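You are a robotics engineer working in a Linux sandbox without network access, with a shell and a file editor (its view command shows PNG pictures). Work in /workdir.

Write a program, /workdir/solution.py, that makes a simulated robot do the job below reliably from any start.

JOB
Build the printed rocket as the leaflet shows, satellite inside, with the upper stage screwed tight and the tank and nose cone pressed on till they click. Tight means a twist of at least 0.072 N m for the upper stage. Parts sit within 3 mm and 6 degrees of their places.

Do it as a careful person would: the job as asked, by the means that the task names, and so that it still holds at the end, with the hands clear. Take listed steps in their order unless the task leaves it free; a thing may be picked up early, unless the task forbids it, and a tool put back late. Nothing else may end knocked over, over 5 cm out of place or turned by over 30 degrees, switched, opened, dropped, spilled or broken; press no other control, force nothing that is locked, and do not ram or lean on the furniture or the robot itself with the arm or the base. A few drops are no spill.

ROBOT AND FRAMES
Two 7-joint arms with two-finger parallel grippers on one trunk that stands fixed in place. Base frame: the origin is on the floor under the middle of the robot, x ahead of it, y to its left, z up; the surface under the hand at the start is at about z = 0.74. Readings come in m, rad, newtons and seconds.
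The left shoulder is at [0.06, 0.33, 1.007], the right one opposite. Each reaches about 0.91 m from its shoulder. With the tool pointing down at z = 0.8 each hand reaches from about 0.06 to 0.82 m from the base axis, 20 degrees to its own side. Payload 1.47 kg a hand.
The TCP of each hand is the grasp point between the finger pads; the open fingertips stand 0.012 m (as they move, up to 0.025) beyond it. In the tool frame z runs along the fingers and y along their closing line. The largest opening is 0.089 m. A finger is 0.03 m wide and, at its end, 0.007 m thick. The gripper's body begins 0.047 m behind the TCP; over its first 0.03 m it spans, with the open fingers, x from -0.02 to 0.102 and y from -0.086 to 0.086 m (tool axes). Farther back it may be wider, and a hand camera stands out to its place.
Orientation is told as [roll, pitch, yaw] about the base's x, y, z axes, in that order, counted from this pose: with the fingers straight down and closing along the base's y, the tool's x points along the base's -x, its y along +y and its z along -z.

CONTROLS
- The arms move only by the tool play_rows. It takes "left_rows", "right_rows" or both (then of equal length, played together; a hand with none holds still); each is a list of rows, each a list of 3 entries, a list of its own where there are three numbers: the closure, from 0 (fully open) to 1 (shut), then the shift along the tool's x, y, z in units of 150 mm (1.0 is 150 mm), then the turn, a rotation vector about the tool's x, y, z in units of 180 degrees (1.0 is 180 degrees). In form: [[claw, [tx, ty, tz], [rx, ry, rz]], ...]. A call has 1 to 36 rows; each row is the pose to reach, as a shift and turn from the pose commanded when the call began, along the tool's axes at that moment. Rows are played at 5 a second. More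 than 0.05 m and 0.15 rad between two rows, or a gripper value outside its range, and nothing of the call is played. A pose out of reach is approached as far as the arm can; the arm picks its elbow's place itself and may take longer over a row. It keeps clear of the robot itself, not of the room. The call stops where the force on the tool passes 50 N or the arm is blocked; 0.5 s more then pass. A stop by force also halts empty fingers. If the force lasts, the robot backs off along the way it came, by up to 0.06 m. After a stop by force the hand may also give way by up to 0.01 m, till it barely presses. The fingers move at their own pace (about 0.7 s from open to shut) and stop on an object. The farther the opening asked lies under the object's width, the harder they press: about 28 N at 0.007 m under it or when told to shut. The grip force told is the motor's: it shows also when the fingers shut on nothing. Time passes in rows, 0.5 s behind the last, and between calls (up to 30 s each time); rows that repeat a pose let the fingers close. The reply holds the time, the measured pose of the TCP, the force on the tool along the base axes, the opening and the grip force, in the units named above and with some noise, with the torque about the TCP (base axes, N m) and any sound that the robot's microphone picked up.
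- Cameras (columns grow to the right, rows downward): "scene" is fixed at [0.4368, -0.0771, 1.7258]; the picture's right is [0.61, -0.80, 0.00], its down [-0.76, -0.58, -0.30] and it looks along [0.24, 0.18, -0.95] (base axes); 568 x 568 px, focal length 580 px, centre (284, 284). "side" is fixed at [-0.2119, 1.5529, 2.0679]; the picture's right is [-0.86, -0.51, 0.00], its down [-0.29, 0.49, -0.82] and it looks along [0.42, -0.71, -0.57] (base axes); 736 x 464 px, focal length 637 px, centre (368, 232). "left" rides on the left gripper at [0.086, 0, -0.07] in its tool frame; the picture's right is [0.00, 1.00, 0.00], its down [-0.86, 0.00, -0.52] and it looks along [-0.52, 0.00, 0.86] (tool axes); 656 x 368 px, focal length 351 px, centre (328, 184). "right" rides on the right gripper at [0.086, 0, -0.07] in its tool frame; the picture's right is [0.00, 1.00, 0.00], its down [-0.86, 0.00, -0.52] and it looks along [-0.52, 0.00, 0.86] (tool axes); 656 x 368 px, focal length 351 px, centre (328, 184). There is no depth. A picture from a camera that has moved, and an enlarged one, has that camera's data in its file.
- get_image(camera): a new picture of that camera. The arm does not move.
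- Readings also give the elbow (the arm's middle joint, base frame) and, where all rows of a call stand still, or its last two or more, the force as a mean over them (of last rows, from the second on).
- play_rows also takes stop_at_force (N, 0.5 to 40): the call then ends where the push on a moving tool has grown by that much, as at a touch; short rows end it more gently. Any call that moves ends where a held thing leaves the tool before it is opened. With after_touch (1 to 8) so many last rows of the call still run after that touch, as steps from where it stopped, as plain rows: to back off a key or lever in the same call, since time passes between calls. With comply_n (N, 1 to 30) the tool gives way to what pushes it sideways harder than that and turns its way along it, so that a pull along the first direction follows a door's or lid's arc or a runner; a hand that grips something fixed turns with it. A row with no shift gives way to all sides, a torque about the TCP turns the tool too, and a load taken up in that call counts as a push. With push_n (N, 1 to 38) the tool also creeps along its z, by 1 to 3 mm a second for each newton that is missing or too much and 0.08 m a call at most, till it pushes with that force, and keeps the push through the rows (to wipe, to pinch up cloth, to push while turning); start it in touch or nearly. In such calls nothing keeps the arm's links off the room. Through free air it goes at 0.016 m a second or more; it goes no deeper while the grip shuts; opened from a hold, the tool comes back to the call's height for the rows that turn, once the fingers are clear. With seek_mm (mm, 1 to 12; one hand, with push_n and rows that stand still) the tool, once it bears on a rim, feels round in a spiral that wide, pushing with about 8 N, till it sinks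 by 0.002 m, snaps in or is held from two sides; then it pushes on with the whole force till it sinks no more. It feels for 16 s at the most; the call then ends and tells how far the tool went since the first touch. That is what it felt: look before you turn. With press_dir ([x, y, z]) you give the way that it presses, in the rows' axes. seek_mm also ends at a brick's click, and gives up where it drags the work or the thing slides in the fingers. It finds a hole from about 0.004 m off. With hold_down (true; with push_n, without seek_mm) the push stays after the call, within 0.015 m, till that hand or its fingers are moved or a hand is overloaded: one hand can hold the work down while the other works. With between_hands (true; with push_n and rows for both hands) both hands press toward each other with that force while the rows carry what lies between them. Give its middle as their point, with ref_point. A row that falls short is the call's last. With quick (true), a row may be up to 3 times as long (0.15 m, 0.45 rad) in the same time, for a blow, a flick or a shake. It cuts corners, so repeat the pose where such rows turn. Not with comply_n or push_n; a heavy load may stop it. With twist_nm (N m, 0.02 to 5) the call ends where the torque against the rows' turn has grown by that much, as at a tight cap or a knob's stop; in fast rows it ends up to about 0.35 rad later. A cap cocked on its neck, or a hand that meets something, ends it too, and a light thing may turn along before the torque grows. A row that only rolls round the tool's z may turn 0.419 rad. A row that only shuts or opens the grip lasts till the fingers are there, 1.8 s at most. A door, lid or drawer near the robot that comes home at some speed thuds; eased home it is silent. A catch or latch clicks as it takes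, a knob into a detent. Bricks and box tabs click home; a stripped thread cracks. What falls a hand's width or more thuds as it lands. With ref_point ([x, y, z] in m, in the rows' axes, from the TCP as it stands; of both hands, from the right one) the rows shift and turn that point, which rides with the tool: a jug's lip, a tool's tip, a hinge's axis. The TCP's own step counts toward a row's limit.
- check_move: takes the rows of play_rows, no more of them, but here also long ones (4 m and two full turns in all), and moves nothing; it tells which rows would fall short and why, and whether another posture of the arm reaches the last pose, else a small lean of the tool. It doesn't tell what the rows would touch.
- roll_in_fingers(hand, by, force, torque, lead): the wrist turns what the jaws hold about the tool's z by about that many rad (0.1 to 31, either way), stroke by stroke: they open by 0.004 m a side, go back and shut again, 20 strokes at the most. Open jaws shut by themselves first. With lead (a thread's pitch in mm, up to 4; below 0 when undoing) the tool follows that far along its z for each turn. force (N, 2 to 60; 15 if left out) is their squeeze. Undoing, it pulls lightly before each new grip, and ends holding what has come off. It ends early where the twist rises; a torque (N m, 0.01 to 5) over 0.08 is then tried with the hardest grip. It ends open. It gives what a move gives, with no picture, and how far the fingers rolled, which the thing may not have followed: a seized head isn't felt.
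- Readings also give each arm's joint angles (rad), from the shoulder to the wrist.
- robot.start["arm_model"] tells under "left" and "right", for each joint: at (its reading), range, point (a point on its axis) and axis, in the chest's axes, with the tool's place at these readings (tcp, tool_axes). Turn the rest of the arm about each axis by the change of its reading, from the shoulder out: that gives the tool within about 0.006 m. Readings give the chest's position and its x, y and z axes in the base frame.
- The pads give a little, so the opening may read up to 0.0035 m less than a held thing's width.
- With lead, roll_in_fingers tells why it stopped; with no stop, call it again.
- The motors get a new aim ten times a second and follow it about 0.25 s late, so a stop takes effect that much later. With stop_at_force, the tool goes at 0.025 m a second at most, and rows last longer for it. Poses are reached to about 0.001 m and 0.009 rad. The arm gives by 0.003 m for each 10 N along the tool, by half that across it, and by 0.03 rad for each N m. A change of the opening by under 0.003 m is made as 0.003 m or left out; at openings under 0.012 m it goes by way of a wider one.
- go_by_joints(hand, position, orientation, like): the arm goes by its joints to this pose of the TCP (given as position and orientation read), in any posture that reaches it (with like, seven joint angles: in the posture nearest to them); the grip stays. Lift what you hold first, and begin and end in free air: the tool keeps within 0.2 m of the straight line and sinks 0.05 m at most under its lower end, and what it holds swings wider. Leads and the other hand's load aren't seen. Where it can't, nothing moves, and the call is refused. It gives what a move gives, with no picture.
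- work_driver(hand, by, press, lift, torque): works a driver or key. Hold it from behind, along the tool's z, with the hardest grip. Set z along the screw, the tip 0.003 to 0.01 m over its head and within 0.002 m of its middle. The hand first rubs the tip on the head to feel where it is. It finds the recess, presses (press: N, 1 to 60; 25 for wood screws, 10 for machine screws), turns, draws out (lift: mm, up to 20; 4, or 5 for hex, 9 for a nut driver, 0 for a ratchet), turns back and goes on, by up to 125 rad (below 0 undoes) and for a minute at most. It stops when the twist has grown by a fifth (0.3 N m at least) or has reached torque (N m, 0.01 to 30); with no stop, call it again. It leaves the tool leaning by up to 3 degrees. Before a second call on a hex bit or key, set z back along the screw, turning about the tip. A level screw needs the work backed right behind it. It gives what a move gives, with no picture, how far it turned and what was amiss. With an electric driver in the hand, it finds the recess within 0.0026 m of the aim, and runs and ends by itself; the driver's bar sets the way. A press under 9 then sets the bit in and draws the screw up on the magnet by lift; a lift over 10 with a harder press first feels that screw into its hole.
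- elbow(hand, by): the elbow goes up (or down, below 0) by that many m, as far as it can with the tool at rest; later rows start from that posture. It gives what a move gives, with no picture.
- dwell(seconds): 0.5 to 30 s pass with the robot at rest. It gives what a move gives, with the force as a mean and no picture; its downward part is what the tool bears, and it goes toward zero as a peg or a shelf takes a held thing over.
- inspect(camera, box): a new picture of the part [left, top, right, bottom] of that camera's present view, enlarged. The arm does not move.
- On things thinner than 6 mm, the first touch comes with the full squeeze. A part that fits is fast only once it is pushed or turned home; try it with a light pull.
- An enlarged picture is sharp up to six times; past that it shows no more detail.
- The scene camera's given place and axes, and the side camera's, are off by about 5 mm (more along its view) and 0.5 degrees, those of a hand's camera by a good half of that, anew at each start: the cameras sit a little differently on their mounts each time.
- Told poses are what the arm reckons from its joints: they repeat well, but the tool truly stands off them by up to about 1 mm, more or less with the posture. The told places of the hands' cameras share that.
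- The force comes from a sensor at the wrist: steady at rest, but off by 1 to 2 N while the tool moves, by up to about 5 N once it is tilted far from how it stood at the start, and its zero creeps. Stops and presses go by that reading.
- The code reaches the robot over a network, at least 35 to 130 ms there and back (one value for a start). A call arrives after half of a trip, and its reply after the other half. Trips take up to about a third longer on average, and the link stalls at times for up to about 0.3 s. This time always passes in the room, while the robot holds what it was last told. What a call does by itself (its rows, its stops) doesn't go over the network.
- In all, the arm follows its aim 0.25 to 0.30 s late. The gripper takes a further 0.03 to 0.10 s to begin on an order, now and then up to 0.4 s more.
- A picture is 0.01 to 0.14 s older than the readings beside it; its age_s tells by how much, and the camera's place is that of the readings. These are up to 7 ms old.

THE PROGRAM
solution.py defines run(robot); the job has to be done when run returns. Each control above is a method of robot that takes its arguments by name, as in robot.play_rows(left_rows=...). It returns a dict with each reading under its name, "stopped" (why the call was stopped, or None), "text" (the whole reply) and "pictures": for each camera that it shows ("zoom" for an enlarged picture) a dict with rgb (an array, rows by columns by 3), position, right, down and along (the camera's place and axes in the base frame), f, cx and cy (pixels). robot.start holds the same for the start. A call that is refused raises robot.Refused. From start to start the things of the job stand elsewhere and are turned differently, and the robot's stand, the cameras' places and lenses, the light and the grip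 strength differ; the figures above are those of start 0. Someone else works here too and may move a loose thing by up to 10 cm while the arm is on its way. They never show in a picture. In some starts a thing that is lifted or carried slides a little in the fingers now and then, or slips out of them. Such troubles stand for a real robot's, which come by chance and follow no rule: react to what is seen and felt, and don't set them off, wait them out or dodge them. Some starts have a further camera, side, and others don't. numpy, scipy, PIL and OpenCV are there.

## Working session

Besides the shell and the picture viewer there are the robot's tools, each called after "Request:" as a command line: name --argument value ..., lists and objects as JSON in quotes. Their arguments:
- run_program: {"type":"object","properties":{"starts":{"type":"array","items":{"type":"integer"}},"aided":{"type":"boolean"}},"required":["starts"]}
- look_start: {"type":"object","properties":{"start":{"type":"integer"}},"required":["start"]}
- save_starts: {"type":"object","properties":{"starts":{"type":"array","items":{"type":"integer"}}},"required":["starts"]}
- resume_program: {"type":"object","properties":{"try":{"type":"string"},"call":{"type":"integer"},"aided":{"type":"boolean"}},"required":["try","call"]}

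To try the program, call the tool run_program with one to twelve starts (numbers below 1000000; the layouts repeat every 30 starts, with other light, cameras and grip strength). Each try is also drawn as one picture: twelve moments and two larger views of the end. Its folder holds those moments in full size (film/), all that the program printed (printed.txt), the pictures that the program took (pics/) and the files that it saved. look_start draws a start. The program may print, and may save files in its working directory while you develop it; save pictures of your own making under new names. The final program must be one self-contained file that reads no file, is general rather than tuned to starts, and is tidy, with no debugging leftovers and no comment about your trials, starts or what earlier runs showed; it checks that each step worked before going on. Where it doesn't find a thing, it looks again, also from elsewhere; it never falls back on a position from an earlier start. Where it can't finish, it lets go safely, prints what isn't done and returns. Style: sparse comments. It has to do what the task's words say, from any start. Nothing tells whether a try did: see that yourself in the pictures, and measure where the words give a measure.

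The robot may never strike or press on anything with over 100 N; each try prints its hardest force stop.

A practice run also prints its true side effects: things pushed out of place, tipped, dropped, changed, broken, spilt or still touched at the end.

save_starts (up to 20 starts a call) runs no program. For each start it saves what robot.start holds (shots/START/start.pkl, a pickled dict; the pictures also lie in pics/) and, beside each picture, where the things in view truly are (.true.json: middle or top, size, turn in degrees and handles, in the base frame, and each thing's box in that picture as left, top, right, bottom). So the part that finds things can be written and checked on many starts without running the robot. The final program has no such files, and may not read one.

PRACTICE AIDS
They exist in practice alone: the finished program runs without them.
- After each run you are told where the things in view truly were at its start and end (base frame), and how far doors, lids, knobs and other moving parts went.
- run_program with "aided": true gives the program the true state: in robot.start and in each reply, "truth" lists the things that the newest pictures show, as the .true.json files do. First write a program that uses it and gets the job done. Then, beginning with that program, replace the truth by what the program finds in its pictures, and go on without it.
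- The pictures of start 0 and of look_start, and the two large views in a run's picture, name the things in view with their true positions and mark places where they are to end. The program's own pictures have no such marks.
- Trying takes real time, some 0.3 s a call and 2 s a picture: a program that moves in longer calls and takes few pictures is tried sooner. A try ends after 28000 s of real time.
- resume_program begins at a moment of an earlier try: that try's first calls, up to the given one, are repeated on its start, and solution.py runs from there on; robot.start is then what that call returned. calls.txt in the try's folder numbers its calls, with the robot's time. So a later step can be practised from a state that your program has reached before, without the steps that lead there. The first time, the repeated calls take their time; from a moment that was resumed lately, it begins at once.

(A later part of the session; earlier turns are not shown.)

```bash
cd /workdir && ls && wc -l src/*.py dev/*.py && nproc && free -g
```

```text
build.py
dev
ls_true.py
mont.py
pics
runs
shots
solution.py
src
start0
v
   19 src/s0_head.py
  166 src/s1_geom.py
  113 src/s2_parts.py
  245 src/s3_vision.py
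  175 src/s4_arm.py
  110 src/s5_plan.py
  304 src/s6_job.py
    6 dev/b1.py
   28 dev/b2.py
   54 dev/base0.py
   40 dev/bundle.py
   36 dev/e1.py
   43 dev/e2.py
   55 dev/e3.py
   25 dev/e4.py
  149 dev/geom.py
   17 dev/k1.py
   57 dev/kin.py
   30 dev/lib.py
   20 dev/m1.py
   18 dev/m2.py
   25 dev/m3.py
   45 dev/models_p.py
   21 dev/t_det.py
   31 dev/t_plan.py
   72 dev/tail.py
   52 dev/vis.py
    8 dev/x1.py
 1964 total
2
               total        used        free      shared  buff/cache   available
Mem:               3           0           3           0           0           3
Swap:              0           0           0
```

```bash
cd /workdir && cat src/s0_head.py src/s1_geom.py src/s2_parts.py
```

```text
"""Builds the printed rocket: fins, tank, boosters, collar, upper stage, satellite, nose cone.

Parts are found by fitting their edge models to the pictures. The stand is drawn to where
both hands reach it from above, and a part that lies is set upright by passing it from hand
to hand. Each part is measured in the fingers, felt into its place and checked there.
"""
from collections import namedtuple
from functools import cached_property, lru_cache
from itertools import product

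import cv2
import numpy as np
from scipy.optimize import least_squares
from scipy.spatial import cKDTree
from scipy.spatial.transform import Rotation

MM, DEG = 1e-3, np.pi / 180
EX, EY, EZ = np.eye(3)
TABLE = 0.74
# ---------------------------------------------------------------- geometry

def rot(vector):
    return Rotation.from_rotvec(vector).as_matrix()


def rotvec(matrix):
    return Rotation.from_matrix(matrix).as_rotvec()


def pose(position=(0, 0, 0), axes=None):
    T = np.eye(4)
    T[:3, 3] = position
    if axes is not None:
        T[:3, :3] = axes
    return T


def frame(position, axes):
    return pose(position, Rotation.from_matrix(np.transpose(axes)).as_matrix())


def shift(x=0.0, y=0.0, z=0.0):
    return pose((x, y, z))


def turn(axis, angle):
    return pose(axes=rot(np.asarray(axis, float) * angle))


def inv(T):
    return pose(-T[:3, :3].T @ T[:3, 3], T[:3, :3].T)


def apply(T, points):
    return np.asarray(points) @ T[:3, :3].T + T[:3, 3]


def from_twist(twist):
    return pose(twist[:3], rot(twist[3:]))


def to_twist(T):
    return np.r_[T[:3, 3], rotvec(T[:3, :3])]


def norm(v):
    return np.linalg.norm(v, axis=-1)


def unit(v):
    return np.asarray(v, float) / norm(v)


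def wrap(angle, period=2 * np.pi):
    return (angle + period / 2) % period - period / 2


def bearing(v):
    return float(np.arctan2(v[1], v[0]))


def angle_between(a, b):
    return float(np.arccos(np.clip(unit(a) @ unit(b), -1, 1)))


def apart(A, B):
    """Distance and angle between two poses."""
    return norm(A[:3, 3] - B[:3, 3]), norm(rotvec(A[:3, :3].T @ B[:3, :3]))


def swing(a, b):
    """The smallest turn that takes direction a to direction b."""
    axis = np.cross(a, b)
    return turn(axis / (norm(axis) + 1e-12), angle_between(a, b))


# ---------------------------------------------------------------- meshes

Shell = namedtuple('Shell', 'rings stripes seams', defaults=((), ()))


class Mesh:
    """Closed shells lofted through rings of points (mm). Stripes show as edges, seams never do."""

    def __init__(self, *shells):
        vertices, faces, ring_of, stripes, seams = [], [], [], [], []
        for shell in shells:
            first, n = len(vertices), len(shell.rings[0])
            vertices.extend(np.concatenate(shell.rings))
            index = first + np.arange(len(shell.rings) * n).reshape(-1, n)
            faces += [list(index[0, ::-1]), list(index[-1])]
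            for low, high in zip(index, index[1:]):
                faces += [[low[i - 1], low[i], high[i], high[i - 1]] for i in range(n)]
            ring_of.extend(np.repeat(index[:, 0], n))
            stripes += [index[k, 0] for k in shell.stripes]
            seams += [index[k, 0] for k in shell.seams]
        self.vertices = np.array(vertices) * MM
        self.sides = np.array([(f[i - 1], f[i]) for f in faces for i in range(len(f))])
        self.side_face = np.array([k for k, f in enumerate(faces) for _ in f])
        self.anchors = self.vertices[[f[0] for f in faces]]
        normals = np.zeros((len(faces), 3))
        np.add.at(normals, self.side_face, np.cross(*self.vertices[self.sides.T]))
        self.normals = normals / (norm(normals)[:, None] + 1e-15)
        order = np.lexsort(np.sort(self.sides, axis=1).T)
        self.edges = self.sides[order[::2]]
        self.edge_faces = self.side_face[order].reshape(-1, 2)
        a, b = np.array(ring_of)[self.edges.T]
        bend = np.einsum('ij,ij->i', *self.normals[self.edge_faces.T])
        self.creased = (bend < np.cos(38 * DEG)) | ((a == b) & np.isin(a, stripes))
        self.shown = ~((a == b) & np.isin(a, seams))
        self.middle = (self.vertices.min(0) + self.vertices.max(0)) / 2
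        self.radius = norm(self.vertices - self.middle).max()

    @cached_property
    def points(self):
        """Points along all edges, a few millimetres apart."""
        ends = self.vertices[self.edges]
        points = np.concatenate([np.linspace(a, b, int(norm(b - a) / 0.002) + 2) for a, b in ends])
        return points[np.unique(np.floor(points / 0.003), axis=0, return_index=True)[1]]

    def outline(self, eye):
        """Creases and contour edges that face an eye point given in the mesh's frame."""
        front = np.einsum('ij,ij->i', self.normals, eye - self.anchors) > 0
        a, b = front[self.edge_faces.T]
        return self.edges[self.shown & ((a != b) | (self.creased & a & b))]

    def hides(self, T, points):
        """Which camera-frame points lie behind the mesh, T being its pose in the camera."""
        vertices = apply(T, self.vertices)
        hidden = np.zeros(len(points), bool)
        if vertices[:, 2].min() < 0.005:
            return hidden
        flat, q = vertices[:, :2] / vertices[:, 2:], points[:, :2] / points[:, 2:]
        near = np.flatnonzero(((q > flat.min(0)) & (q < flat.max(0))).all(axis=1))
        if not len(near):
            return hidden
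        normals = self.normals @ T[:3, :3].T
        offsets = np.einsum('ij,ij->i', normals, apply(T, self.anchors))
        facing = offsets[self.side_face] < 0
        a, b = flat[self.sides[facing].T].astype(np.float32)
        front, starts = np.unique(self.side_face[facing], return_index=True)
        x, y = q[near].T.astype(np.float32)[:, :, None]
        slope = (b[:, 0] - a[:, 0]) / (b[:, 1] - a[:, 1] + 1e-12)
        crossed = ((a[:, 1] > y) != (b[:, 1] > y)) & (x < a[:, 0] + (y - a[:, 1]) * slope)
        inside = np.logical_xor.reduceat(crossed, starts, axis=1)
        height = points[near] @ normals[front].T - offsets[front]
        hidden[near] = (inside & (height < -0.05 * MM)).any(axis=1)
        return hidden


def lathe(profile, n=36, **marks):
    a = np.arange(n) * 2 * np.pi / n
    return Shell([np.c_[r * np.cos(a), r * np.sin(a), np.full(n, z)] for r, z in profile], **marks)


def loft(*levels, **marks):
    return Shell([np.c_[np.array(outline, float), np.full(len(outline), z)] for outline, z in levels], **marks)


def rectangle(x0, x1, y0, y1):
    return [(x0, y0), (x1, y0), (x1, y1), (x0, y1)]


def block(x0, x1, y0, y1, z0, z1):
    return loft((rectangle(x0, x1, y0, y1), z0), (rectangle(x0, x1, y0, y1), z1))
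# ---------------------------------------------------------------- the kit

def slotted(*angles):
    """Cross-section of a 48 mm body with T-slots."""
    outline, gap, span = [], np.arcsin(2.35 / 24), 2 * np.pi / len(angles)
    slot = np.array([18.9 - 2.35j, 18.9 - 4.35j, 15 - 4.35j, 15 + 4.35j, 18.9 + 4.35j, 18.9 + 2.35j])
    arc = 24 * np.exp(1j * np.linspace(gap, span - gap, 40 // len(angles)))
    for angle in angles:
        outline.extend(np.r_[slot, arc] * np.exp(1j * angle * DEG))
    return np.c_[np.real(outline), np.imag(outline)]


def rail(back, z0, z1):
    """A T-rail with a tapered lower end."""
    def tee(x0, x1, head):
        return [(x0, -head), (x1, -head), (x1, -2), (back + 9.7, -2), (back + 9.7, 2), (x1, 2), (x1, head), (x0, head)]
    full = tee(back, back + 3.2, 4)
    return loft((tee(back + 0.8, back + 2.4, 2.8), z0), (full, z0 + 3), (full, z1))


def rounded(half_x, half_y, radius):
    arc = np.linspace(0, np.pi / 2, 6)
    return [(sx * (half_x - radius) + radius * np.cos(a), sy * (half_y - radius) + radius * np.sin(a))
            for k, (sx, sy) in enumerate([(1, 1), (-1, 1), (-1, -1), (1, -1)]) for a in arc + k * np.pi / 2]


# A way to grip: a point of the part (mm) that lies `depth` behind the fingertips, the width
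# there, and the tool's spins about the part's z and pitches about the closing line (degrees).
Hold = namedtuple('Hold', 'point depth width spins pitches')
ALL_ROUND, FROM_TOP, FROM_SIDE = range(0, 360, 10), (0, -8, 8, -16, 16, -26, 26), range(-70, -190, -11)


class Kind:
    """A sort of thing. `period` is the turn about its z after which it looks the same, 0 if round."""

    def __init__(self, name, mesh, colours, period, rests=(), holds=(), passes=()):
        self.name, self.mesh, self.colours, self.period = name, mesh, colours, period
        self.rests = [turn(EY, tilt * DEG) @ turn(EZ, spin * DEG) for tilt, spin in ((0, 0), *rests)]
        self.holds, self.passes = holds, passes


STAND = Kind('stand', Mesh(
    lathe([(60, 0), (64.9, 2), (64.9, 11)], n=60), loft((slotted(45, 135, 225, 315), 27), (slotted(45, 135, 225, 315), 74)),
    loft((rectangle(-10, 10, -6, 6), 74), (rectangle(-10, 10, -6, 6), 84), (rectangle(-8.5, 8.5, -4.5, 4.5), 86))),
    ('black', 'white'), np.pi, holds=[Hold((0, 0, 60), 17, 48, (0, 90, 180, 270), FROM_TOP)])
FIN = Kind('fin', Mesh(
    Shell([np.array([(x, y, z) for x, z in [(9.7, 0), (47, 0), (47, 14.5), (19, 41), (9.7, 45)]]) for y in (2, -2)]),
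    rail(0, 0, 45)),
    ('red',), 2 * np.pi, rests=[(90, 87), (90, -87), (-90, 0)],
    holds=[Hold((27, 0, 36), 10, 4, (0,), (0, -8, 8))],
    passes=[Hold((23.5, 0, 4), 2, 47, (90, 270), (-90,)), Hold((32, 0, 1), 12, 4, (0, 180), (-90,))])
BOOSTER = Kind('booster', Mesh(
    lathe([(10, 0), (10, 10), (10, 16), (10, 68), (7, 76), (2, 82)], n=24, stripes=(1, 2)), rail(-19.65, 36, 75)),
    ('white',), 2 * np.pi, rests=[(90, 62), (90, -62)],
    holds=[Hold((7, 0, 62), 12, 20, (0,), FROM_TOP)], passes=[Hold((0, 0, 18), 7, 20, ALL_ROUND, FROM_SIDE)])
TANK = Kind('tank', Mesh(
    lathe([(24, 0), (24, 20)], seams=(1,)), loft((slotted(0, 180), 20), (slotted(0, 180), 60), seams=(0,)),
    lathe([(8, 60), (8, 81), (6.3, 83.9)], n=24)),
    ('orange',), np.pi, rests=[(90, 0)],
    holds=[Hold((0, 0, 44), 14, 48, ALL_ROUND, FROM_TOP)], passes=[Hold((0, 0, 20), 10, 48, ALL_ROUND, FROM_SIDE)])
COLLAR = Kind('collar', Mesh(
    lathe([(8.35, 0), (24, 0), (18.65, 12), (9.2, 12), (8.35, 11.2), (8.35, 0.1)])),
    ('black',), 0, rests=[(180, 0)],
    holds=[Hold((0, 0, 1), 0.5, 48, ALL_ROUND, FROM_TOP[:5])], passes=[Hold((0, 0, 0), 7, 48, ALL_ROUND, (180,))])
UPPER = Kind('upper stage', Mesh(
    lathe([(19, 0), (19, 18), (19, 24.4), (19, 32), (15.4, 32), (15.4, 39.2), (14.6, 40), (9.2, 40), (8.35, 39.2),
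           (8.35, 28)], stripes=(1, 2))),
    ('white', 'blue'), 0, rests=[(90, 0), (180, 0)],
    holds=[Hold((0, 0, 24), 10, 38, ALL_ROUND, (0,))], passes=[Hold((0, 0, 10), 8, 38, ALL_ROUND, FROM_SIDE)])
SATELLITE = Kind('satellite', Mesh(
    lathe([(8, 0), (8, 9), (8, 16.5), (8, 19.5), (5, 22.5), (0.3, 24)], n=24, stripes=(1, 2))),
    ('yellow', 'blue'), 0, rests=[(90, 0)],
    holds=[Hold((0, 0, 17), 5, 16, ALL_ROUND, FROM_TOP[:3])], passes=[Hold((0, 0, -7), 6, 16, ALL_ROUND, (-90,))])
CONE = Kind('nose cone', Mesh(
    lathe([(15.9, 20), (15.9, 0.8), (16.7, 0), (19, 0), (19, 26), (17.3, 35.9), (13.5, 45), (6.8, 54.8), (0.85, 59)])),
    ('red',), 0, rests=[(90, 0), (101, 0), (112, 0)],
    holds=[Hold((0, 0, 20), 9, 38, ALL_ROUND, FROM_TOP)], passes=[Hold((0, 0, 12), 8, 38, ALL_ROUND, FROM_SIDE)])
TRAY = Kind('tray', Mesh(loft((rounded(118, 108, 12), 0), (rounded(120, 110, 14), 14))), ('grey',), np.pi)
KIT = {FIN: 4, TANK: 1, BOOSTER: 2, COLLAR: 1, UPPER: 1, SATELLITE: 1, CONE: 1}
TRAY_FLOOR = 4 * MM


class Thing:
    def __init__(self, kind, T, quality=0.0):
        self.kind, self.mesh, self.T, self.quality = kind, kind.mesh, T, quality
        self.rough = False

    @property
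    def middle(self):
        return apply(self.T, self.mesh.middle)

    @property
    def tilt(self):
        return angle_between(self.T[:3, 2], EZ)


# One step of the leaflet: the part, its places on the stand, the part that takes it, and the
# heights above its place (mm) at which it is clear of everything and at which it enters.
Step = namedtuple('Step', 'kind seats onto clear entry')


def seats(angles, radius, height):
    return [turn(EZ, a * DEG) @ shift(radius * MM, 0, height * MM) for a in angles]


STEPS = [
    *[Step(FIN, seats([a], 15.35, 28), STAND, 46, 46) for a in (45, 135, 225, 315)],
    Step(TANK, seats((0, 180), 0, 74), STAND, 12, 12),
    *[Step(BOOSTER, seats([a], 35, 58), TANK, 40, 40) for a in (0, 180)],
    Step(COLLAR, seats(ALL_ROUND, 0, 134), TANK, 24, 24),
    Step(UPPER, seats(ALL_ROUND, 0, 146), TANK, 12, 12),
    Step(SATELLITE, seats(ALL_ROUND, 0, 174), UPPER, 12, 12),
    Step(CONE, seats(ALL_ROUND, 0, 178), UPPER, 20, 8)]
```

```bash
cd /workdir && cat src/s3_vision.py
```

```text
# ---------------------------------------------------------------- vision

def ramp(x, low, high):
    return np.clip((x - low) / (high - low), 0, 1)


class View:
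    """A picture with its camera. `blockers` are (mesh, pose) pairs that may hide things."""

    def __init__(self, picture, correction=np.eye(4), blockers=()):
        self.T = frame(picture['position'], [picture[k] for k in ('right', 'down', 'along')]) @ correction
        self.f, self.centre = float(picture['f']), np.array([picture['cx'], picture['cy']]) - 0.5
        self.rgb = np.asarray(picture['rgb'], np.float32) + 4
        self.size = np.array(self.rgb.shape[1::-1])
        self.tone = cv2.GaussianBlur(np.sqrt(self.rgb), (0, 0), 0.9)
        self.grain = np.median(norm(self.tone[:, 2:] - self.tone[:, :-2])) / 2
        self.blockers = list(blockers)

    @cached_property
    def colours(self):
        """How much each pixel looks like each colour of the kit."""
        r, g, b = np.log(cv2.GaussianBlur(self.rgb, (0, 0), 0.7)).transpose(2, 0, 1)
        light, warmth = b - np.median(b), r - b - np.percentile(r - b, 65)
        plain = ramp(np.abs(r - b - 0.2), 0.7, 0.5)
        return {'red': ramp(r - g, 0.5, 0.8) * ramp(g - b, 0.7, 0.45),
                'orange': ramp(r - g, 0.4, 0.6) * ramp(g - b, 0.45, 0.7),
                'yellow': ramp(r - g, 0.6, 0.45) * ramp(g - b, 0.7, 1.0),
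                'blue': ramp(b - r, 0.3, 0.6),
                'white': ramp(light, 0.05, 0.3) * plain,
                'black': ramp(light, -0.4, -0.7) * plain,
                'grey': ramp(warmth, -0.15, -0.3) * ramp(np.abs(light + 0.15), 0.6, 0.4)}

    def stain(self, kind):
        return np.max([self.colours[c] for c in kind.colours], axis=0).astype(np.float32)

    def pixels(self, local):
        return local[..., :2] / np.maximum(local[..., 2:], 0.005) * self.f + self.centre

    def project(self, points):
        return self.pixels(apply(inv(self.T), points))

    def shows(self, px, margin=3):
        return ((px > margin) & (px < self.size - 1 - margin)).all(axis=-1)

    def scale(self, point):
        """Pixels per metre at a point."""
        return self.f / max(0.02, apply(inv(self.T), point)[2])

    def ground(self, px, z):
        ray = self.T[:3, :3] @ np.r_[(px - self.centre) / self.f, 1]
        return self.T[:3, 3] + ray * (z - self.T[2, 3]) / min(ray[2], -1e-3)

    def silhouette(self, mesh, T):
        return cv2.convexHull(self.project(apply(T, mesh.vertices)).astype(np.float32))[:, 0]

    def outline(self, mesh, T, density, others=()):
        """Visible edge points of a mesh (in its own frame) and their normals in the picture."""
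        M = inv(self.T) @ T
        edges = mesh.outline(inv(M)[:3, 3])
        a, b = self.pixels(apply(M, mesh.vertices))[edges.T]
        length = norm(b - a) + 1e-9
        ends = np.cumsum(length)
        spacing = max(mesh.radius * self.scale(apply(T, mesh.middle)) / density, ends[-1] / 2000)
        s = np.arange(spacing / 2, ends[-1], spacing)
        k = np.searchsorted(ends, s)
        t = ((ends[k] - s) / length[k])[:, None]
        points = mesh.vertices[edges[k, 0]] * t + mesh.vertices[edges[k, 1]] * (1 - t)
        normals = (b - a)[k, ::-1] * (-1, 1) / length[k, None]
        local = apply(M, points)
        seen = self.shows(self.pixels(local)) & (local[:, 2] > 0.02)
        for other, U in [(mesh, T), *self.blockers, *others]:
            seen[seen] = ~other.hides(inv(self.T) @ U, local[seen])
        return points[seen], normals[seen]

    def edges(self, px, normals, reach):
        """Distance along each normal to the nearest clear edge, and how clear that edge is."""
        s = np.arange(-int(2 * reach) - 3, int(2 * reach) + 4)
        grid, along = px[:, None] + s[:, None] * normals[:, None], normals[:, None, ::-1] * (-1, 1)
        profile = np.mean([cv2.remap(self.tone, (grid + o * along).astype(np.float32), None, cv2.INTER_LINEAR,
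                                     borderMode=cv2.BORDER_REPLICATE) for o in range(-2, 3)], axis=0)
        slope = norm(profile[:, 2:] - profile[:, :-2]) / 2
        left, mid, right, s = slope[:, :-2], slope[:, 1:-1], slope[:, 2:], s[2:-2]
        clear = ramp(mid, 1.5 * self.grain, 1.5 * self.grain + 0.25) * (mid >= right) * (mid > left)
        best = np.arange(len(px)), (clear * np.exp(-0.5 * (s / reach) ** 2)).argmax(axis=1)
        between = 0.5 * (left - right)[best] / np.minimum((left - 2 * mid + right)[best], -1e-6)
        return s[best[1]] + np.clip(between, -0.5, 0.5), clear[best]


def agreement(view, mesh, T, others=(), tolerance=0.25 * MM):
    """For each visible edge point of a mesh, how well the picture bears it out (0 to 1)."""
    points, normals = view.outline(mesh, T, 45, others)
    if len(points) < 25:
        return np.zeros(25)
    slack = max(0.7, tolerance * view.scale(apply(T, mesh.middle)))
    offset, clear = view.edges(view.project(apply(T, points)), normals, slack)
    return ramp(clear, 0, 0.6) * np.exp(-0.5 * (offset / slack) ** 2)


def fit(view, mesh, T, spread, axes=np.eye(3), others=(), reach=3 * MM, expected=None):
    """Refines a pose on the picture's edges.

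    `spread` tells how far the pose may be from the expected one: mm along and degrees about `axes`.
    """
    expected = T if expected is None else expected
    pivot = pose(apply(expected, mesh.middle), axes)
    stiffness = 1 / (np.asarray(spread) * np.repeat([MM, DEG], 3)) ** 2
    scale = view.scale(pivot[:3, 3])
    finest = max(1.0, 0.25 * MM * scale)
    for step in range(12):
        within = max(finest, reach * scale * 0.7 ** step)
        points, normals = view.outline(mesh, T, 50, others)
        if len(points) < 25:
            break
        M = inv(view.T) @ pivot
        arms = apply(inv(pivot) @ T, points)
        local = apply(M, arms)
        offset, clear = view.edges(view.pixels(local), normals, within)
        slope = np.c_[normals, -(normals * local[:, :2]).sum(1) / local[:, 2]] * view.f / local[:, 2:] @ M[:3, :3]
        J = np.c_[slope, np.cross(arms, slope)]
        weight = clear / (1 + (offset / (0.6 * within)) ** 2) / within ** 2
        drift = to_twist(inv(pivot) @ T @ inv(expected) @ pivot)
        change = np.linalg.solve(J.T @ (J * weight[:, None]) + np.diag(stiffness),
                                 J.T @ (weight * offset) - stiffness * drift)
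        T = pivot @ from_twist(change) @ inv(pivot) @ T
    return T


def match(view, kind, poses, reach, others=(), stain=None):
    """Slides each pose across the picture; returns (score, pose) pairs, the best first."""
    mesh, middle = kind.mesh, apply(poses[0], kind.mesh.middle)
    cell = max(0.7 * MM, mesh.radius / 32)
    zoom, half, play = 1 / (cell * view.scale(middle)), int(1.3 * mesh.radius / cell) + 4, int(reach / cell) + 1
    origin = view.project(middle)
    layers = np.dstack([view.tone, view.stain(kind) if stain is None else stain])
    layers = cv2.GaussianBlur(layers, (0, 0), 0.5 / zoom) if zoom < 0.6 else layers
    window = cv2.warpAffine(layers, np.c_[np.eye(2) * zoom, half + play - origin * zoom],
                            (2 * (half + play) + 1,) * 2, borderMode=cv2.BORDER_REPLICATE)
    dy, dx = np.gradient(window[..., :3], axis=(0, 1))
    bent = ((dx + 1j * dy) ** 2).sum(axis=2)
    bent /= np.abs(bent) + 0.04
    features = np.dstack([cv2.GaussianBlur(np.dstack([bent.real, bent.imag]), (0, 0), 1.3), window[..., 3]])
    found = []
    for T in poses:
        points, normals = view.outline(mesh, T, 20, others)
        if len(points) < 15:
            continue
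        template = np.zeros((2 * half + 1, 2 * half + 1, 3), np.float32)
        u, v = np.clip(np.round((view.project(apply(T, points)) - origin) * zoom + half), 0, 2 * half).astype(int).T
        wanted = (normals @ (1, 1j)) ** 2 / len(points)
        np.add.at(template[..., :2], (v, u), np.c_[wanted.real, wanted.imag])
        hull = np.round((view.silhouette(mesh, T) - origin) * zoom + half).astype(np.int32)
        inside = cv2.fillConvexPoly(np.zeros(template.shape[:2], np.float32), hull, 1)
        around = cv2.dilate(inside, np.ones((7, 7))) - inside
        template[..., 2] = 0.5 * (inside / max(1, inside.sum()) - around / max(1, around.sum()))
        _, score, _, place = cv2.minMaxLoc(cv2.matchTemplate(features.astype(np.float32), template, cv2.TM_CCORR))
        centre = apply(T, mesh.middle)
        moved = view.ground(view.project(centre) + (np.array(place) - play) / zoom, centre[2]) - centre
        found.append((score, pose(moved) @ T))
    return sorted(found, key=lambda f: -f[0])


def best_spin(view, mesh, T, others=()):
    return max((T @ turn(EZ, a) for a in np.arange(-90, 90, 4) * DEG),
               key=lambda U: (agreement(view, mesh, U, others, 0.6 * MM) - 0.4).sum())


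def resting_poses(kind, rest, point):
    """A thing's poses in one way of resting, with its middle over a point of the floor."""
    yaws = [0] if abs(rest[2, 2]) > 0.99 else np.arange(0, 360, 12)
    yaws = {TRAY: np.arange(0, 180, 4), FIN: np.arange(0, 360, 10), BOOSTER: np.arange(0, 360, 12)}.get(kind, yaws)
    lowest, middle = apply(rest, kind.mesh.vertices)[:, 2].min(), apply(rest, kind.mesh.middle)
    return [pose(point) @ turn(EZ, yaw * DEG) @ pose(-np.r_[middle[:2], lowest]) @ rest for yaw in yaws]


def settle(view, kind, T, others=(), level=2.0, spin=True):
    """Fits a resting thing from a close guess; `level` tells how well its height is known (mm)."""
    tilt = 0.2 * level if abs(T[2, 2]) > 0.995 else 4
    spread = (10, 10, level, tilt, tilt, 15)
    T = fit(view, kind.mesh, T, spread, others=others, reach=max(2.5 * MM, kind.mesh.radius / 20))
    if spin and kind in (STAND, TANK):
        T = fit(view, kind.mesh, best_spin(view, kind.mesh, T, others), spread, others=others, reach=1.5 * MM)
    return Thing(kind, T, agreement(view, kind.mesh, T, others).mean())


def identify(view, kind, point, others, stain):
    """The likeliest pose of a thing near a point of the floor, with its score."""
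    guesses = [guess for rest in kind.rests for guess in
               match(view, kind, resting_poses(kind, rest, point), 0.8 * kind.mesh.radius, others, stain)[:2]]
    top = max([score for score, _ in guesses], default=0)
    rated = []
    for score, T in guesses:
        if score > max(0.45, top - 0.15):
            thing = settle(view, kind, T, others)
            score = max([s for s, _ in match(view, kind, [thing.T], 0, others, stain)], default=0)
            rated.append(((score + thing.quality) / 2 + 0.02 * (thing.tilt < 0.1), thing))
    return max(rated, key=lambda pair: pair[0], default=(0, None))


def detect(view, counts, area, floor, known=()):
    """Finds up to so many things of each kind within an area (x0, x1, y0, y1) of the table."""
    rays = np.dstack([*np.meshgrid(*[(np.arange(n) - c) / view.f for n, c in zip(view.size, view.centre)]),
                      np.ones(view.size[::-1])]) @ view.T[:3, :3].T
    x, y, _ = (view.T[:3, 3] + rays * (TABLE + 0.02 - view.T[2, 3]) / np.minimum(rays[..., 2:], -1e-3)).transpose(2, 0, 1)
    free = ((x > area[0]) & (x < area[1]) & (y > area[2]) & (y < area[3])).astype(np.float32)
    others, found = [(thing.mesh, thing.T) for thing in known], []

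    def blank(image, mesh, T):
        cv2.fillConvexPoly(image, np.round(view.silhouette(mesh, T)).astype(np.int32), 0)

    for mesh, T in others:
        blank(free, mesh, T)
    scale = view.scale(view.ground(view.centre, TABLE))
    for kind, count in counts.items():
        stain, radius, rated = view.stain(kind), kind.mesh.radius * scale, []
        left = stain * free
        for _ in range(count + 5 if count else 0):
            _, strength, _, px = cv2.minMaxLoc(cv2.blur(left, (int(0.4 * radius) + 1,) * 2))
            if strength < 0.2 or sum(score > 0.8 for score, _ in rated) == count:
                break
            cv2.circle(left, px, int(0.7 * radius), 0, -1)
            point = view.ground(np.array(px), TABLE + kind.mesh.middle[2])
            score, thing = identify(view, kind, np.r_[point[:2], floor(point)], others, stain)
            if score > 0.62 and all(norm(thing.middle - t.middle) > 0.6 * kind.mesh.radius for _, t in rated):
                blank(left, thing.mesh, thing.T)
                rated.append((score, thing))
        for _, thing in sorted(rated, key=lambda pair: -pair[0])[:count]:
            found.append(thing)
            if kind is not TRAY:
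                others.append((thing.mesh, thing.T))
                blank(free, thing.mesh, thing.T)
    return found


def mount_error(views, sightings):
    """A hand camera's offset on its mount, from poses of the stand as seen from several sides."""
    points = STAND.mesh.vertices[::25]
    first = sightings[0]

    def residuals(x):
        stand = pose((first[0, 3] + x[6], first[1, 3] + x[7], TABLE)) @ turn(EZ, bearing(first[:3, 0]) + x[8])
        misses = [apply(view.T @ from_twist(x[:6]) @ inv(view.T) @ T @ turn(EZ, np.pi * (T[:3, 0] @ first[:3, 0] < 0)), points)
                  - apply(stand, points) for view, T in zip(views, sightings)]
        return np.r_[np.ravel(misses) / MM, x[:3] / (4 * MM), x[3:6] / (0.4 * DEG)]

    return from_twist(least_squares(residuals, np.zeros(9), x_scale=MM).x[:6])
```

```bash
cd /workdir && cat src/s4_arm.py src/s5_plan.py
```

```text
# ---------------------------------------------------------------- arms

DOWN = pose(axes=np.diag([-1.0, 1.0, -1.0]))
OPEN = 0.0888


class Setback(Exception):
    """A step did not work out; the robot is fit to go on."""


def fingertip(width):
    """How far the fingertips stand beyond the TCP; they swing forward as they close."""
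    return np.sqrt(0.055 ** 2 - (width / 2 - 0.009) ** 2) - 0.030


@lru_cache(None)
def gripper(width_mm):
    """Boxes (x0, x1, y0, y1, z0, z1 in mm) around the hand, those of the fingers first."""
    half, tip = width_mm / 2, fingertip(width_mm * MM) / MM
    finger = [(16, half, half + 7, tip - 40, tip), (9, half, half + 14, tip - 42, tip - 9),
              (14, half, half + 19, -55, tip - 40), (7, half, half + 32, -75, tip - 49),
              (7, half, 54 + 0.39 * width_mm, -75, tip - 60)]
    return [(-x, x, *sorted((s * y0, s * y1)), z0, z1) for x, y0, y1, z0, z1 in finger for s in (1, -1)] + [
        (-28, 28, -53, 53, -100, -47), (-39, 39, -53, 53, -200, -85),
        (30, 114, -13, 13, -130, -67), (-59, -30, -18, 18, -121, -83)]


@lru_cache(None)
def finger_mesh(width_mm):
    return Mesh(*[block(*box) for box in gripper(width_mm)[:6]])


@lru_cache(None)
def gripper_points(width_mm):
    grids = [product(*[np.linspace(a, b, int((b - a) / 9) + 2) for a, b in np.reshape(box, (3, 2))])
             for box in gripper(width_mm)]
    return np.array([point for grid in grids for point in grid]) * MM


class Chain:
    """One arm's kinematics, from the model that the robot tells."""

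    def __init__(self, model, chest):
        self.at, self.limits = np.array(model['at']), np.array(model['range'])
        self.points = apply(chest, model['point'])
        self.axes = np.array([unit(a) for a in model['axis']]) @ chest[:3, :3].T
        self.tool = chest @ frame(model['tcp'], model['tool_axes'])
        self.shoulder = self.points[0]
        self.side = np.sign(self.shoulder[1])

    def forward(self, q):
        """The tool's pose, and each joint's place and axis."""
        R, t = np.eye(3), np.zeros(3)
        points, axes = np.empty((7, 3)), np.empty((7, 3))
        for i, step in enumerate(rot(self.axes * (q - self.at)[:, None])):
            points[i], axes[i] = R @ self.points[i] + t, R @ self.axes[i]
            R = R @ step
            t = points[i] - R @ self.points[i]
        return pose(t, R) @ self.tool, points, axes

    def solve(self, T, seed):
        """Joint angles for a pose, with the third joint left as in the seed; None if out of range."""
        q, free = np.array(seed, float), [0, 1, 3, 4, 5, 6]
        for _ in range(25):
            now, points, axes = self.forward(q)
            error = np.r_[T[:3, 3] - now[:3, 3], 0.3 * rotvec(T[:3, :3] @ now[:3, :3].T)]
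            if np.abs(error).max() < 2e-4:
                q = wrap(q)
                margin = min((q - self.limits[:, 0]).min(), (self.limits[:, 1] - q).min())
                return q if margin > 0.1 and q[3] > 0.6 else None
            J = np.c_[np.cross(axes, now[:3, 3] - points), 0.3 * axes][free].T
            step = J.T @ np.linalg.solve(J @ J.T + 1e-4 * np.eye(6), error)
            q[free] += step / max(1.0, np.abs(step).max() / 0.6)
        return None

    def postures(self, T):
        """Elbow-up postures that reach a pose, the plainest first."""
        wrist = apply(T, (0, 0, -0.247)) - self.shoulder
        if not 0.18 < norm(wrist) < 0.73:
            return
        for swivel in (0.0, -0.6, 0.6, -1.1, 1.1):
            seed = np.array([-self.side * bearing(wrist), 0.5, swivel, 1.6, 0, 1.1, 0])
            seed[6] = -self.side * bearing(self.forward(seed)[0][:3, :3].T @ T[:3, 0])
            q = self.solve(T, seed)
            if q is not None:
                yield q

    def reaches(self, *poses):
        """A posture for the first pose from which the others are a short move away, or None."""
        for q in self.postures(poses[0]):
            rest = [self.solve(T, q) for T in poses[1:]]
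            if all(other is not None and np.abs(other - q).max() < 1.0 for other in rest):
                return q
        return None


class Arm:
    def __init__(self, robot, readings, name):
        self.robot, self.readings, self.name = robot, readings, name
        self.chain = Chain(readings['arm_model'][name], frame(readings['chest position'], readings['chest axes']))
        self.aim, self.claw = self.T, 0.0
        self.lens = View(robot.start['pictures'][name])
        self.mount = inv(self.T) @ self.lens.T
        self.correction, self.calibrated = np.eye(4), False
        self.load, self.grasp, self.grip_width = None, None, 0.0
        self.parked = False

    def reading(self, what):
        return np.array(self.readings[f'{self.name}_{what}'], float)

    @property
    def T(self):
        axes = Rotation.from_euler('xyz', self.reading('orientation')).as_matrix()
        return pose(self.reading('position'), axes) @ DOWN

    @property
    def joints(self):
        return self.reading('joint angles')

    @property
    def width(self):
        return float(np.clip(self.reading('width'), 0, OPEN))

    @property
    def held(self):
        """The load as a thing in the room. `grasp` is the tool's pose in the load's frame."""
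        return Thing(self.load, self.T @ inv(self.grasp))

    def call(self, control, **arguments):
        try:
            reply = getattr(self.robot, control)(**arguments)
        except self.robot.Refused as refusal:
            raise Setback(f'{control} was refused: {refusal}') from refusal
        self.readings.update({k: v for k, v in reply.items() if k.startswith(('left_', 'right_'))})
        return reply

    def arrived(self, reply, target):
        """Keeps track of the commanded pose, from which rows are counted."""
        self.parked = False
        miss = to_twist(inv(target) @ self.T)
        self.aim = self.T if reply['stopped'] or norm(miss[:3]) > 3 * MM else target @ from_twist(miss / 2)
        return reply

    def glide(self, target, step=0.03, rest=0, **options):
        """Moves the tool in a straight line, `step` metres a row."""
        twist = to_twist(inv(self.aim) @ target)
        count = int(min(36 - rest, max(norm(twist[:3]) / step, norm(twist[3:]) / 0.12) + 0.999)) or 1
        rows = [[self.claw, list(twist[:3] * k / count / 0.15), list(twist[3:] * k / count / np.pi)]
                for k in [*range(1, count + 1), *[count] * rest]]
        return self.arrived(self.call('play_rows', **{f'{self.name}_rows': rows}, **options), target)

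    def swing_to(self, q):
        target = self.chain.forward(q)[0]
        orientation = Rotation.from_matrix((target @ DOWN)[:3, :3]).as_euler('xyz')
        return self.arrived(self.call('go_by_joints', hand=self.name, position=list(target[:3, 3]),
                                      orientation=list(orientation), like=list(q)), target)

    def set_width(self, width):
        self.claw = float(np.clip(1 - width / OPEN, 0, 1))
        return self.call('play_rows', **{f'{self.name}_rows': [[self.claw, [0, 0, 0], [0, 0, 0]]]})

    def look(self, point=None, radius=0.0):
        """A picture from the hand's camera, enlarged around a point if one is given."""
        box = None
        if point is not None:
            local = apply(inv(self.T @ self.mount), point)
            px, half = self.lens.pixels(local), max(31, radius * self.lens.f / max(local[2], 0.02))
            half = np.minimum(half * self.lens.size / self.lens.size[1], self.lens.size / 2)
            px = np.clip(px, half, self.lens.size - half)
            box = [int(v) for v in np.r_[px - half, px + half]]
        if box is None:
            picture = self.call('get_image', camera=self.name)['pictures'][self.name]
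        else:
            picture = self.call('inspect', camera=self.name, box=box)['pictures']['zoom']
        return View(picture, self.correction, [(finger_mesh(round(self.width / MM)), self.T)])
# ---------------------------------------------------------------- planning

class Space:
    """What a hand has to keep clear of: things, the floor, and the leaflet leaning back behind the trays."""

    def __init__(self, things, back, extra=()):
        self.things, self.back = things, back
        self.points = np.concatenate([[(9, 9, 9)], *[apply(t.T, t.mesh.points) for t in things], *extra])
        self.tree = cKDTree(self.points)

    def floor(self, points):
        points = np.asarray(points)
        level = np.full(points.shape[:-1], TABLE)
        for thing in self.things:
            if thing.kind in (TRAY, STAND):
                local = np.abs(apply(inv(thing.T), points)[..., :2])
                on = (local < (0.12, 0.11)).all(axis=-1) if thing.kind is TRAY else norm(local) < 0.065
                level = np.where(on, TABLE + (TRAY_FLOOR if thing.kind is TRAY else 11 * MM), level)
        return level

    def above_floor(self, points):
        return (points[:, 2] - self.floor(points)).min()

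    def before_leaflet(self, points):
        return ((self.back - points[:, 0]) * np.cos(28 * DEG) + (points[:, 2] - TABLE) * np.sin(28 * DEG)).min()

    def hand_gaps(self, T, width):
        """The hand's distance from the nearest obstacle and from the floor."""
        boxes = np.reshape(gripper(round(width / MM)), (-1, 3, 2)) * MM
        corners = apply(T, boxes[:, range(3), list(product((0, 1), repeat=3))].reshape(-1, 3))
        local = apply(inv(T), self.points[norm(self.points - apply(T, (0, 0, -0.06))) < 0.16])[:, None]
        outside = np.maximum(np.maximum(boxes[..., 0] - local, local - boxes[..., 1]), 0)
        nearest = np.sqrt((outside ** 2).sum(axis=2).min(initial=1.0))
        return min(nearest, self.before_leaflet(corners)), self.above_floor(corners)

    def load_gap(self, mesh, T):
        points = apply(T, mesh.points[::3])
        return min(self.tree.query(points, distance_upper_bound=0.05)[0].min(),
                   self.above_floor(points), self.before_leaflet(points))

    def gap(self, arm, q, width):
        """The least clearance of arm, hand and load in a posture."""
        T, joints, _ = arm.chain.forward(q)
        limb = np.r_[np.linspace(joints[3], joints[5], 8), np.linspace(joints[5], joints[6], 4)]
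        gaps = [self.tree.query(limb)[0].min(), self.above_floor(limb), self.before_leaflet(limb)]
        gaps = [min(gaps) - 0.065, *self.hand_gaps(T, width)]
        return min(gaps + [self.load_gap(arm.load.mesh, T @ inv(arm.grasp))] if arm.load else gaps)


def raised(chain, q, z):
    """The posture with the tool lifted to a height, drawn in toward the shoulder where it has to be."""
    T = chain.forward(q)[0]
    if T[2, 3] > z - 5 * MM:
        return q
    inward = unit((chain.shoulder - T[:3, 3]) * (1, 1, 0))
    for draw in np.arange(0, 0.15, 0.02):
        lifted = chain.solve(pose(inward * draw + EZ * (z - T[2, 3])) @ T, q)
        if lifted is not None and np.abs(lifted - q).max() < 1.5:
            return lifted
    return q


def route(arm, goal, space, margin=12 * MM):
    """Postures that lead to a goal posture over the lowest clear path, or None."""
    start, width = arm.joints, arm.width
    ends = [(arm.chain.forward(q)[0][:3, 3], space.gap(arm, q, width)) for q in (start, goal)]

    def clear(q):
        here = arm.chain.forward(q)[0][:3, 3]
        needed = min(margin, *[0.7 * gap + 0.1 * norm(here - place) for place, gap in ends])
        return space.gap(arm, q, width) >= needed

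    low = min(place[2] for place, _ in ends)
    for lift in (0, 0.02, 0.04, 0.06, 0.09, 0.12, 0.16, 0.2, 0.25):
        path = [start, raised(arm.chain, start, low + lift), raised(arm.chain, goal, low + lift), goal]
        legs = [(a, b) for a, b in zip(path, path[1:]) if a is not b]
        if all(clear(q) for a, b in legs for q in np.linspace(a, b, int(norm((b - a)[:6]) * 30 + abs(b - a)[6] * 7) + 3)[1:-1]):
            return [b for _, b in legs]
    return None


Grasp = namedtuple('Grasp', 'cost G hold opening low')


def grasp_poses(holds):
    for hold in holds:
        for spin, pitch in product(hold.spins, hold.pitches):
            yield hold, (pose(np.array(hold.point) * MM) @ turn(EZ, spin * DEG) @ DOWN @ turn(EY, pitch * DEG)
                         @ shift(z=hold.depth * MM - fingertip(hold.width * MM)))


def grasps(arm, thing, holds, space, steepest=36 * DEG):
    """Grasps of a thing that have room for the hand, the most convenient first."""
    options = []
    for hold, G in grasp_poses(holds):
        T = thing.T @ G
        tilt = angle_between(T[:3, 2], -EZ)
        if tilt > steepest:
            continue
        for spare in (14 * MM, 7 * MM):
            opening = hold.width * MM + spare
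            gap, height = space.hand_gaps(T, opening)
            if gap > 1.2 * MM and height > -1.5 * MM:
                gap = min(gap, *[space.hand_gaps(T @ shift(z=-back), opening)[0] for back in (0.02, 0.045)])
                outward = unit((T[:3, 3] - arm.chain.shoulder)[:2])
                cost = (tilt / (12 * DEG) + 8 * MM / (gap + 0.1 * MM) + 4 * MM / spare
                        + 0.4 * apart(T, arm.T)[1] + 2 * ramp(-T[:2, 0] @ outward, 0.7, 1))
                if gap > 1.2 * MM:
                    options.append(Grasp(cost, G, hold, opening, height < 3 * MM))
    return sorted(options, key=lambda grasp: grasp.cost)
```

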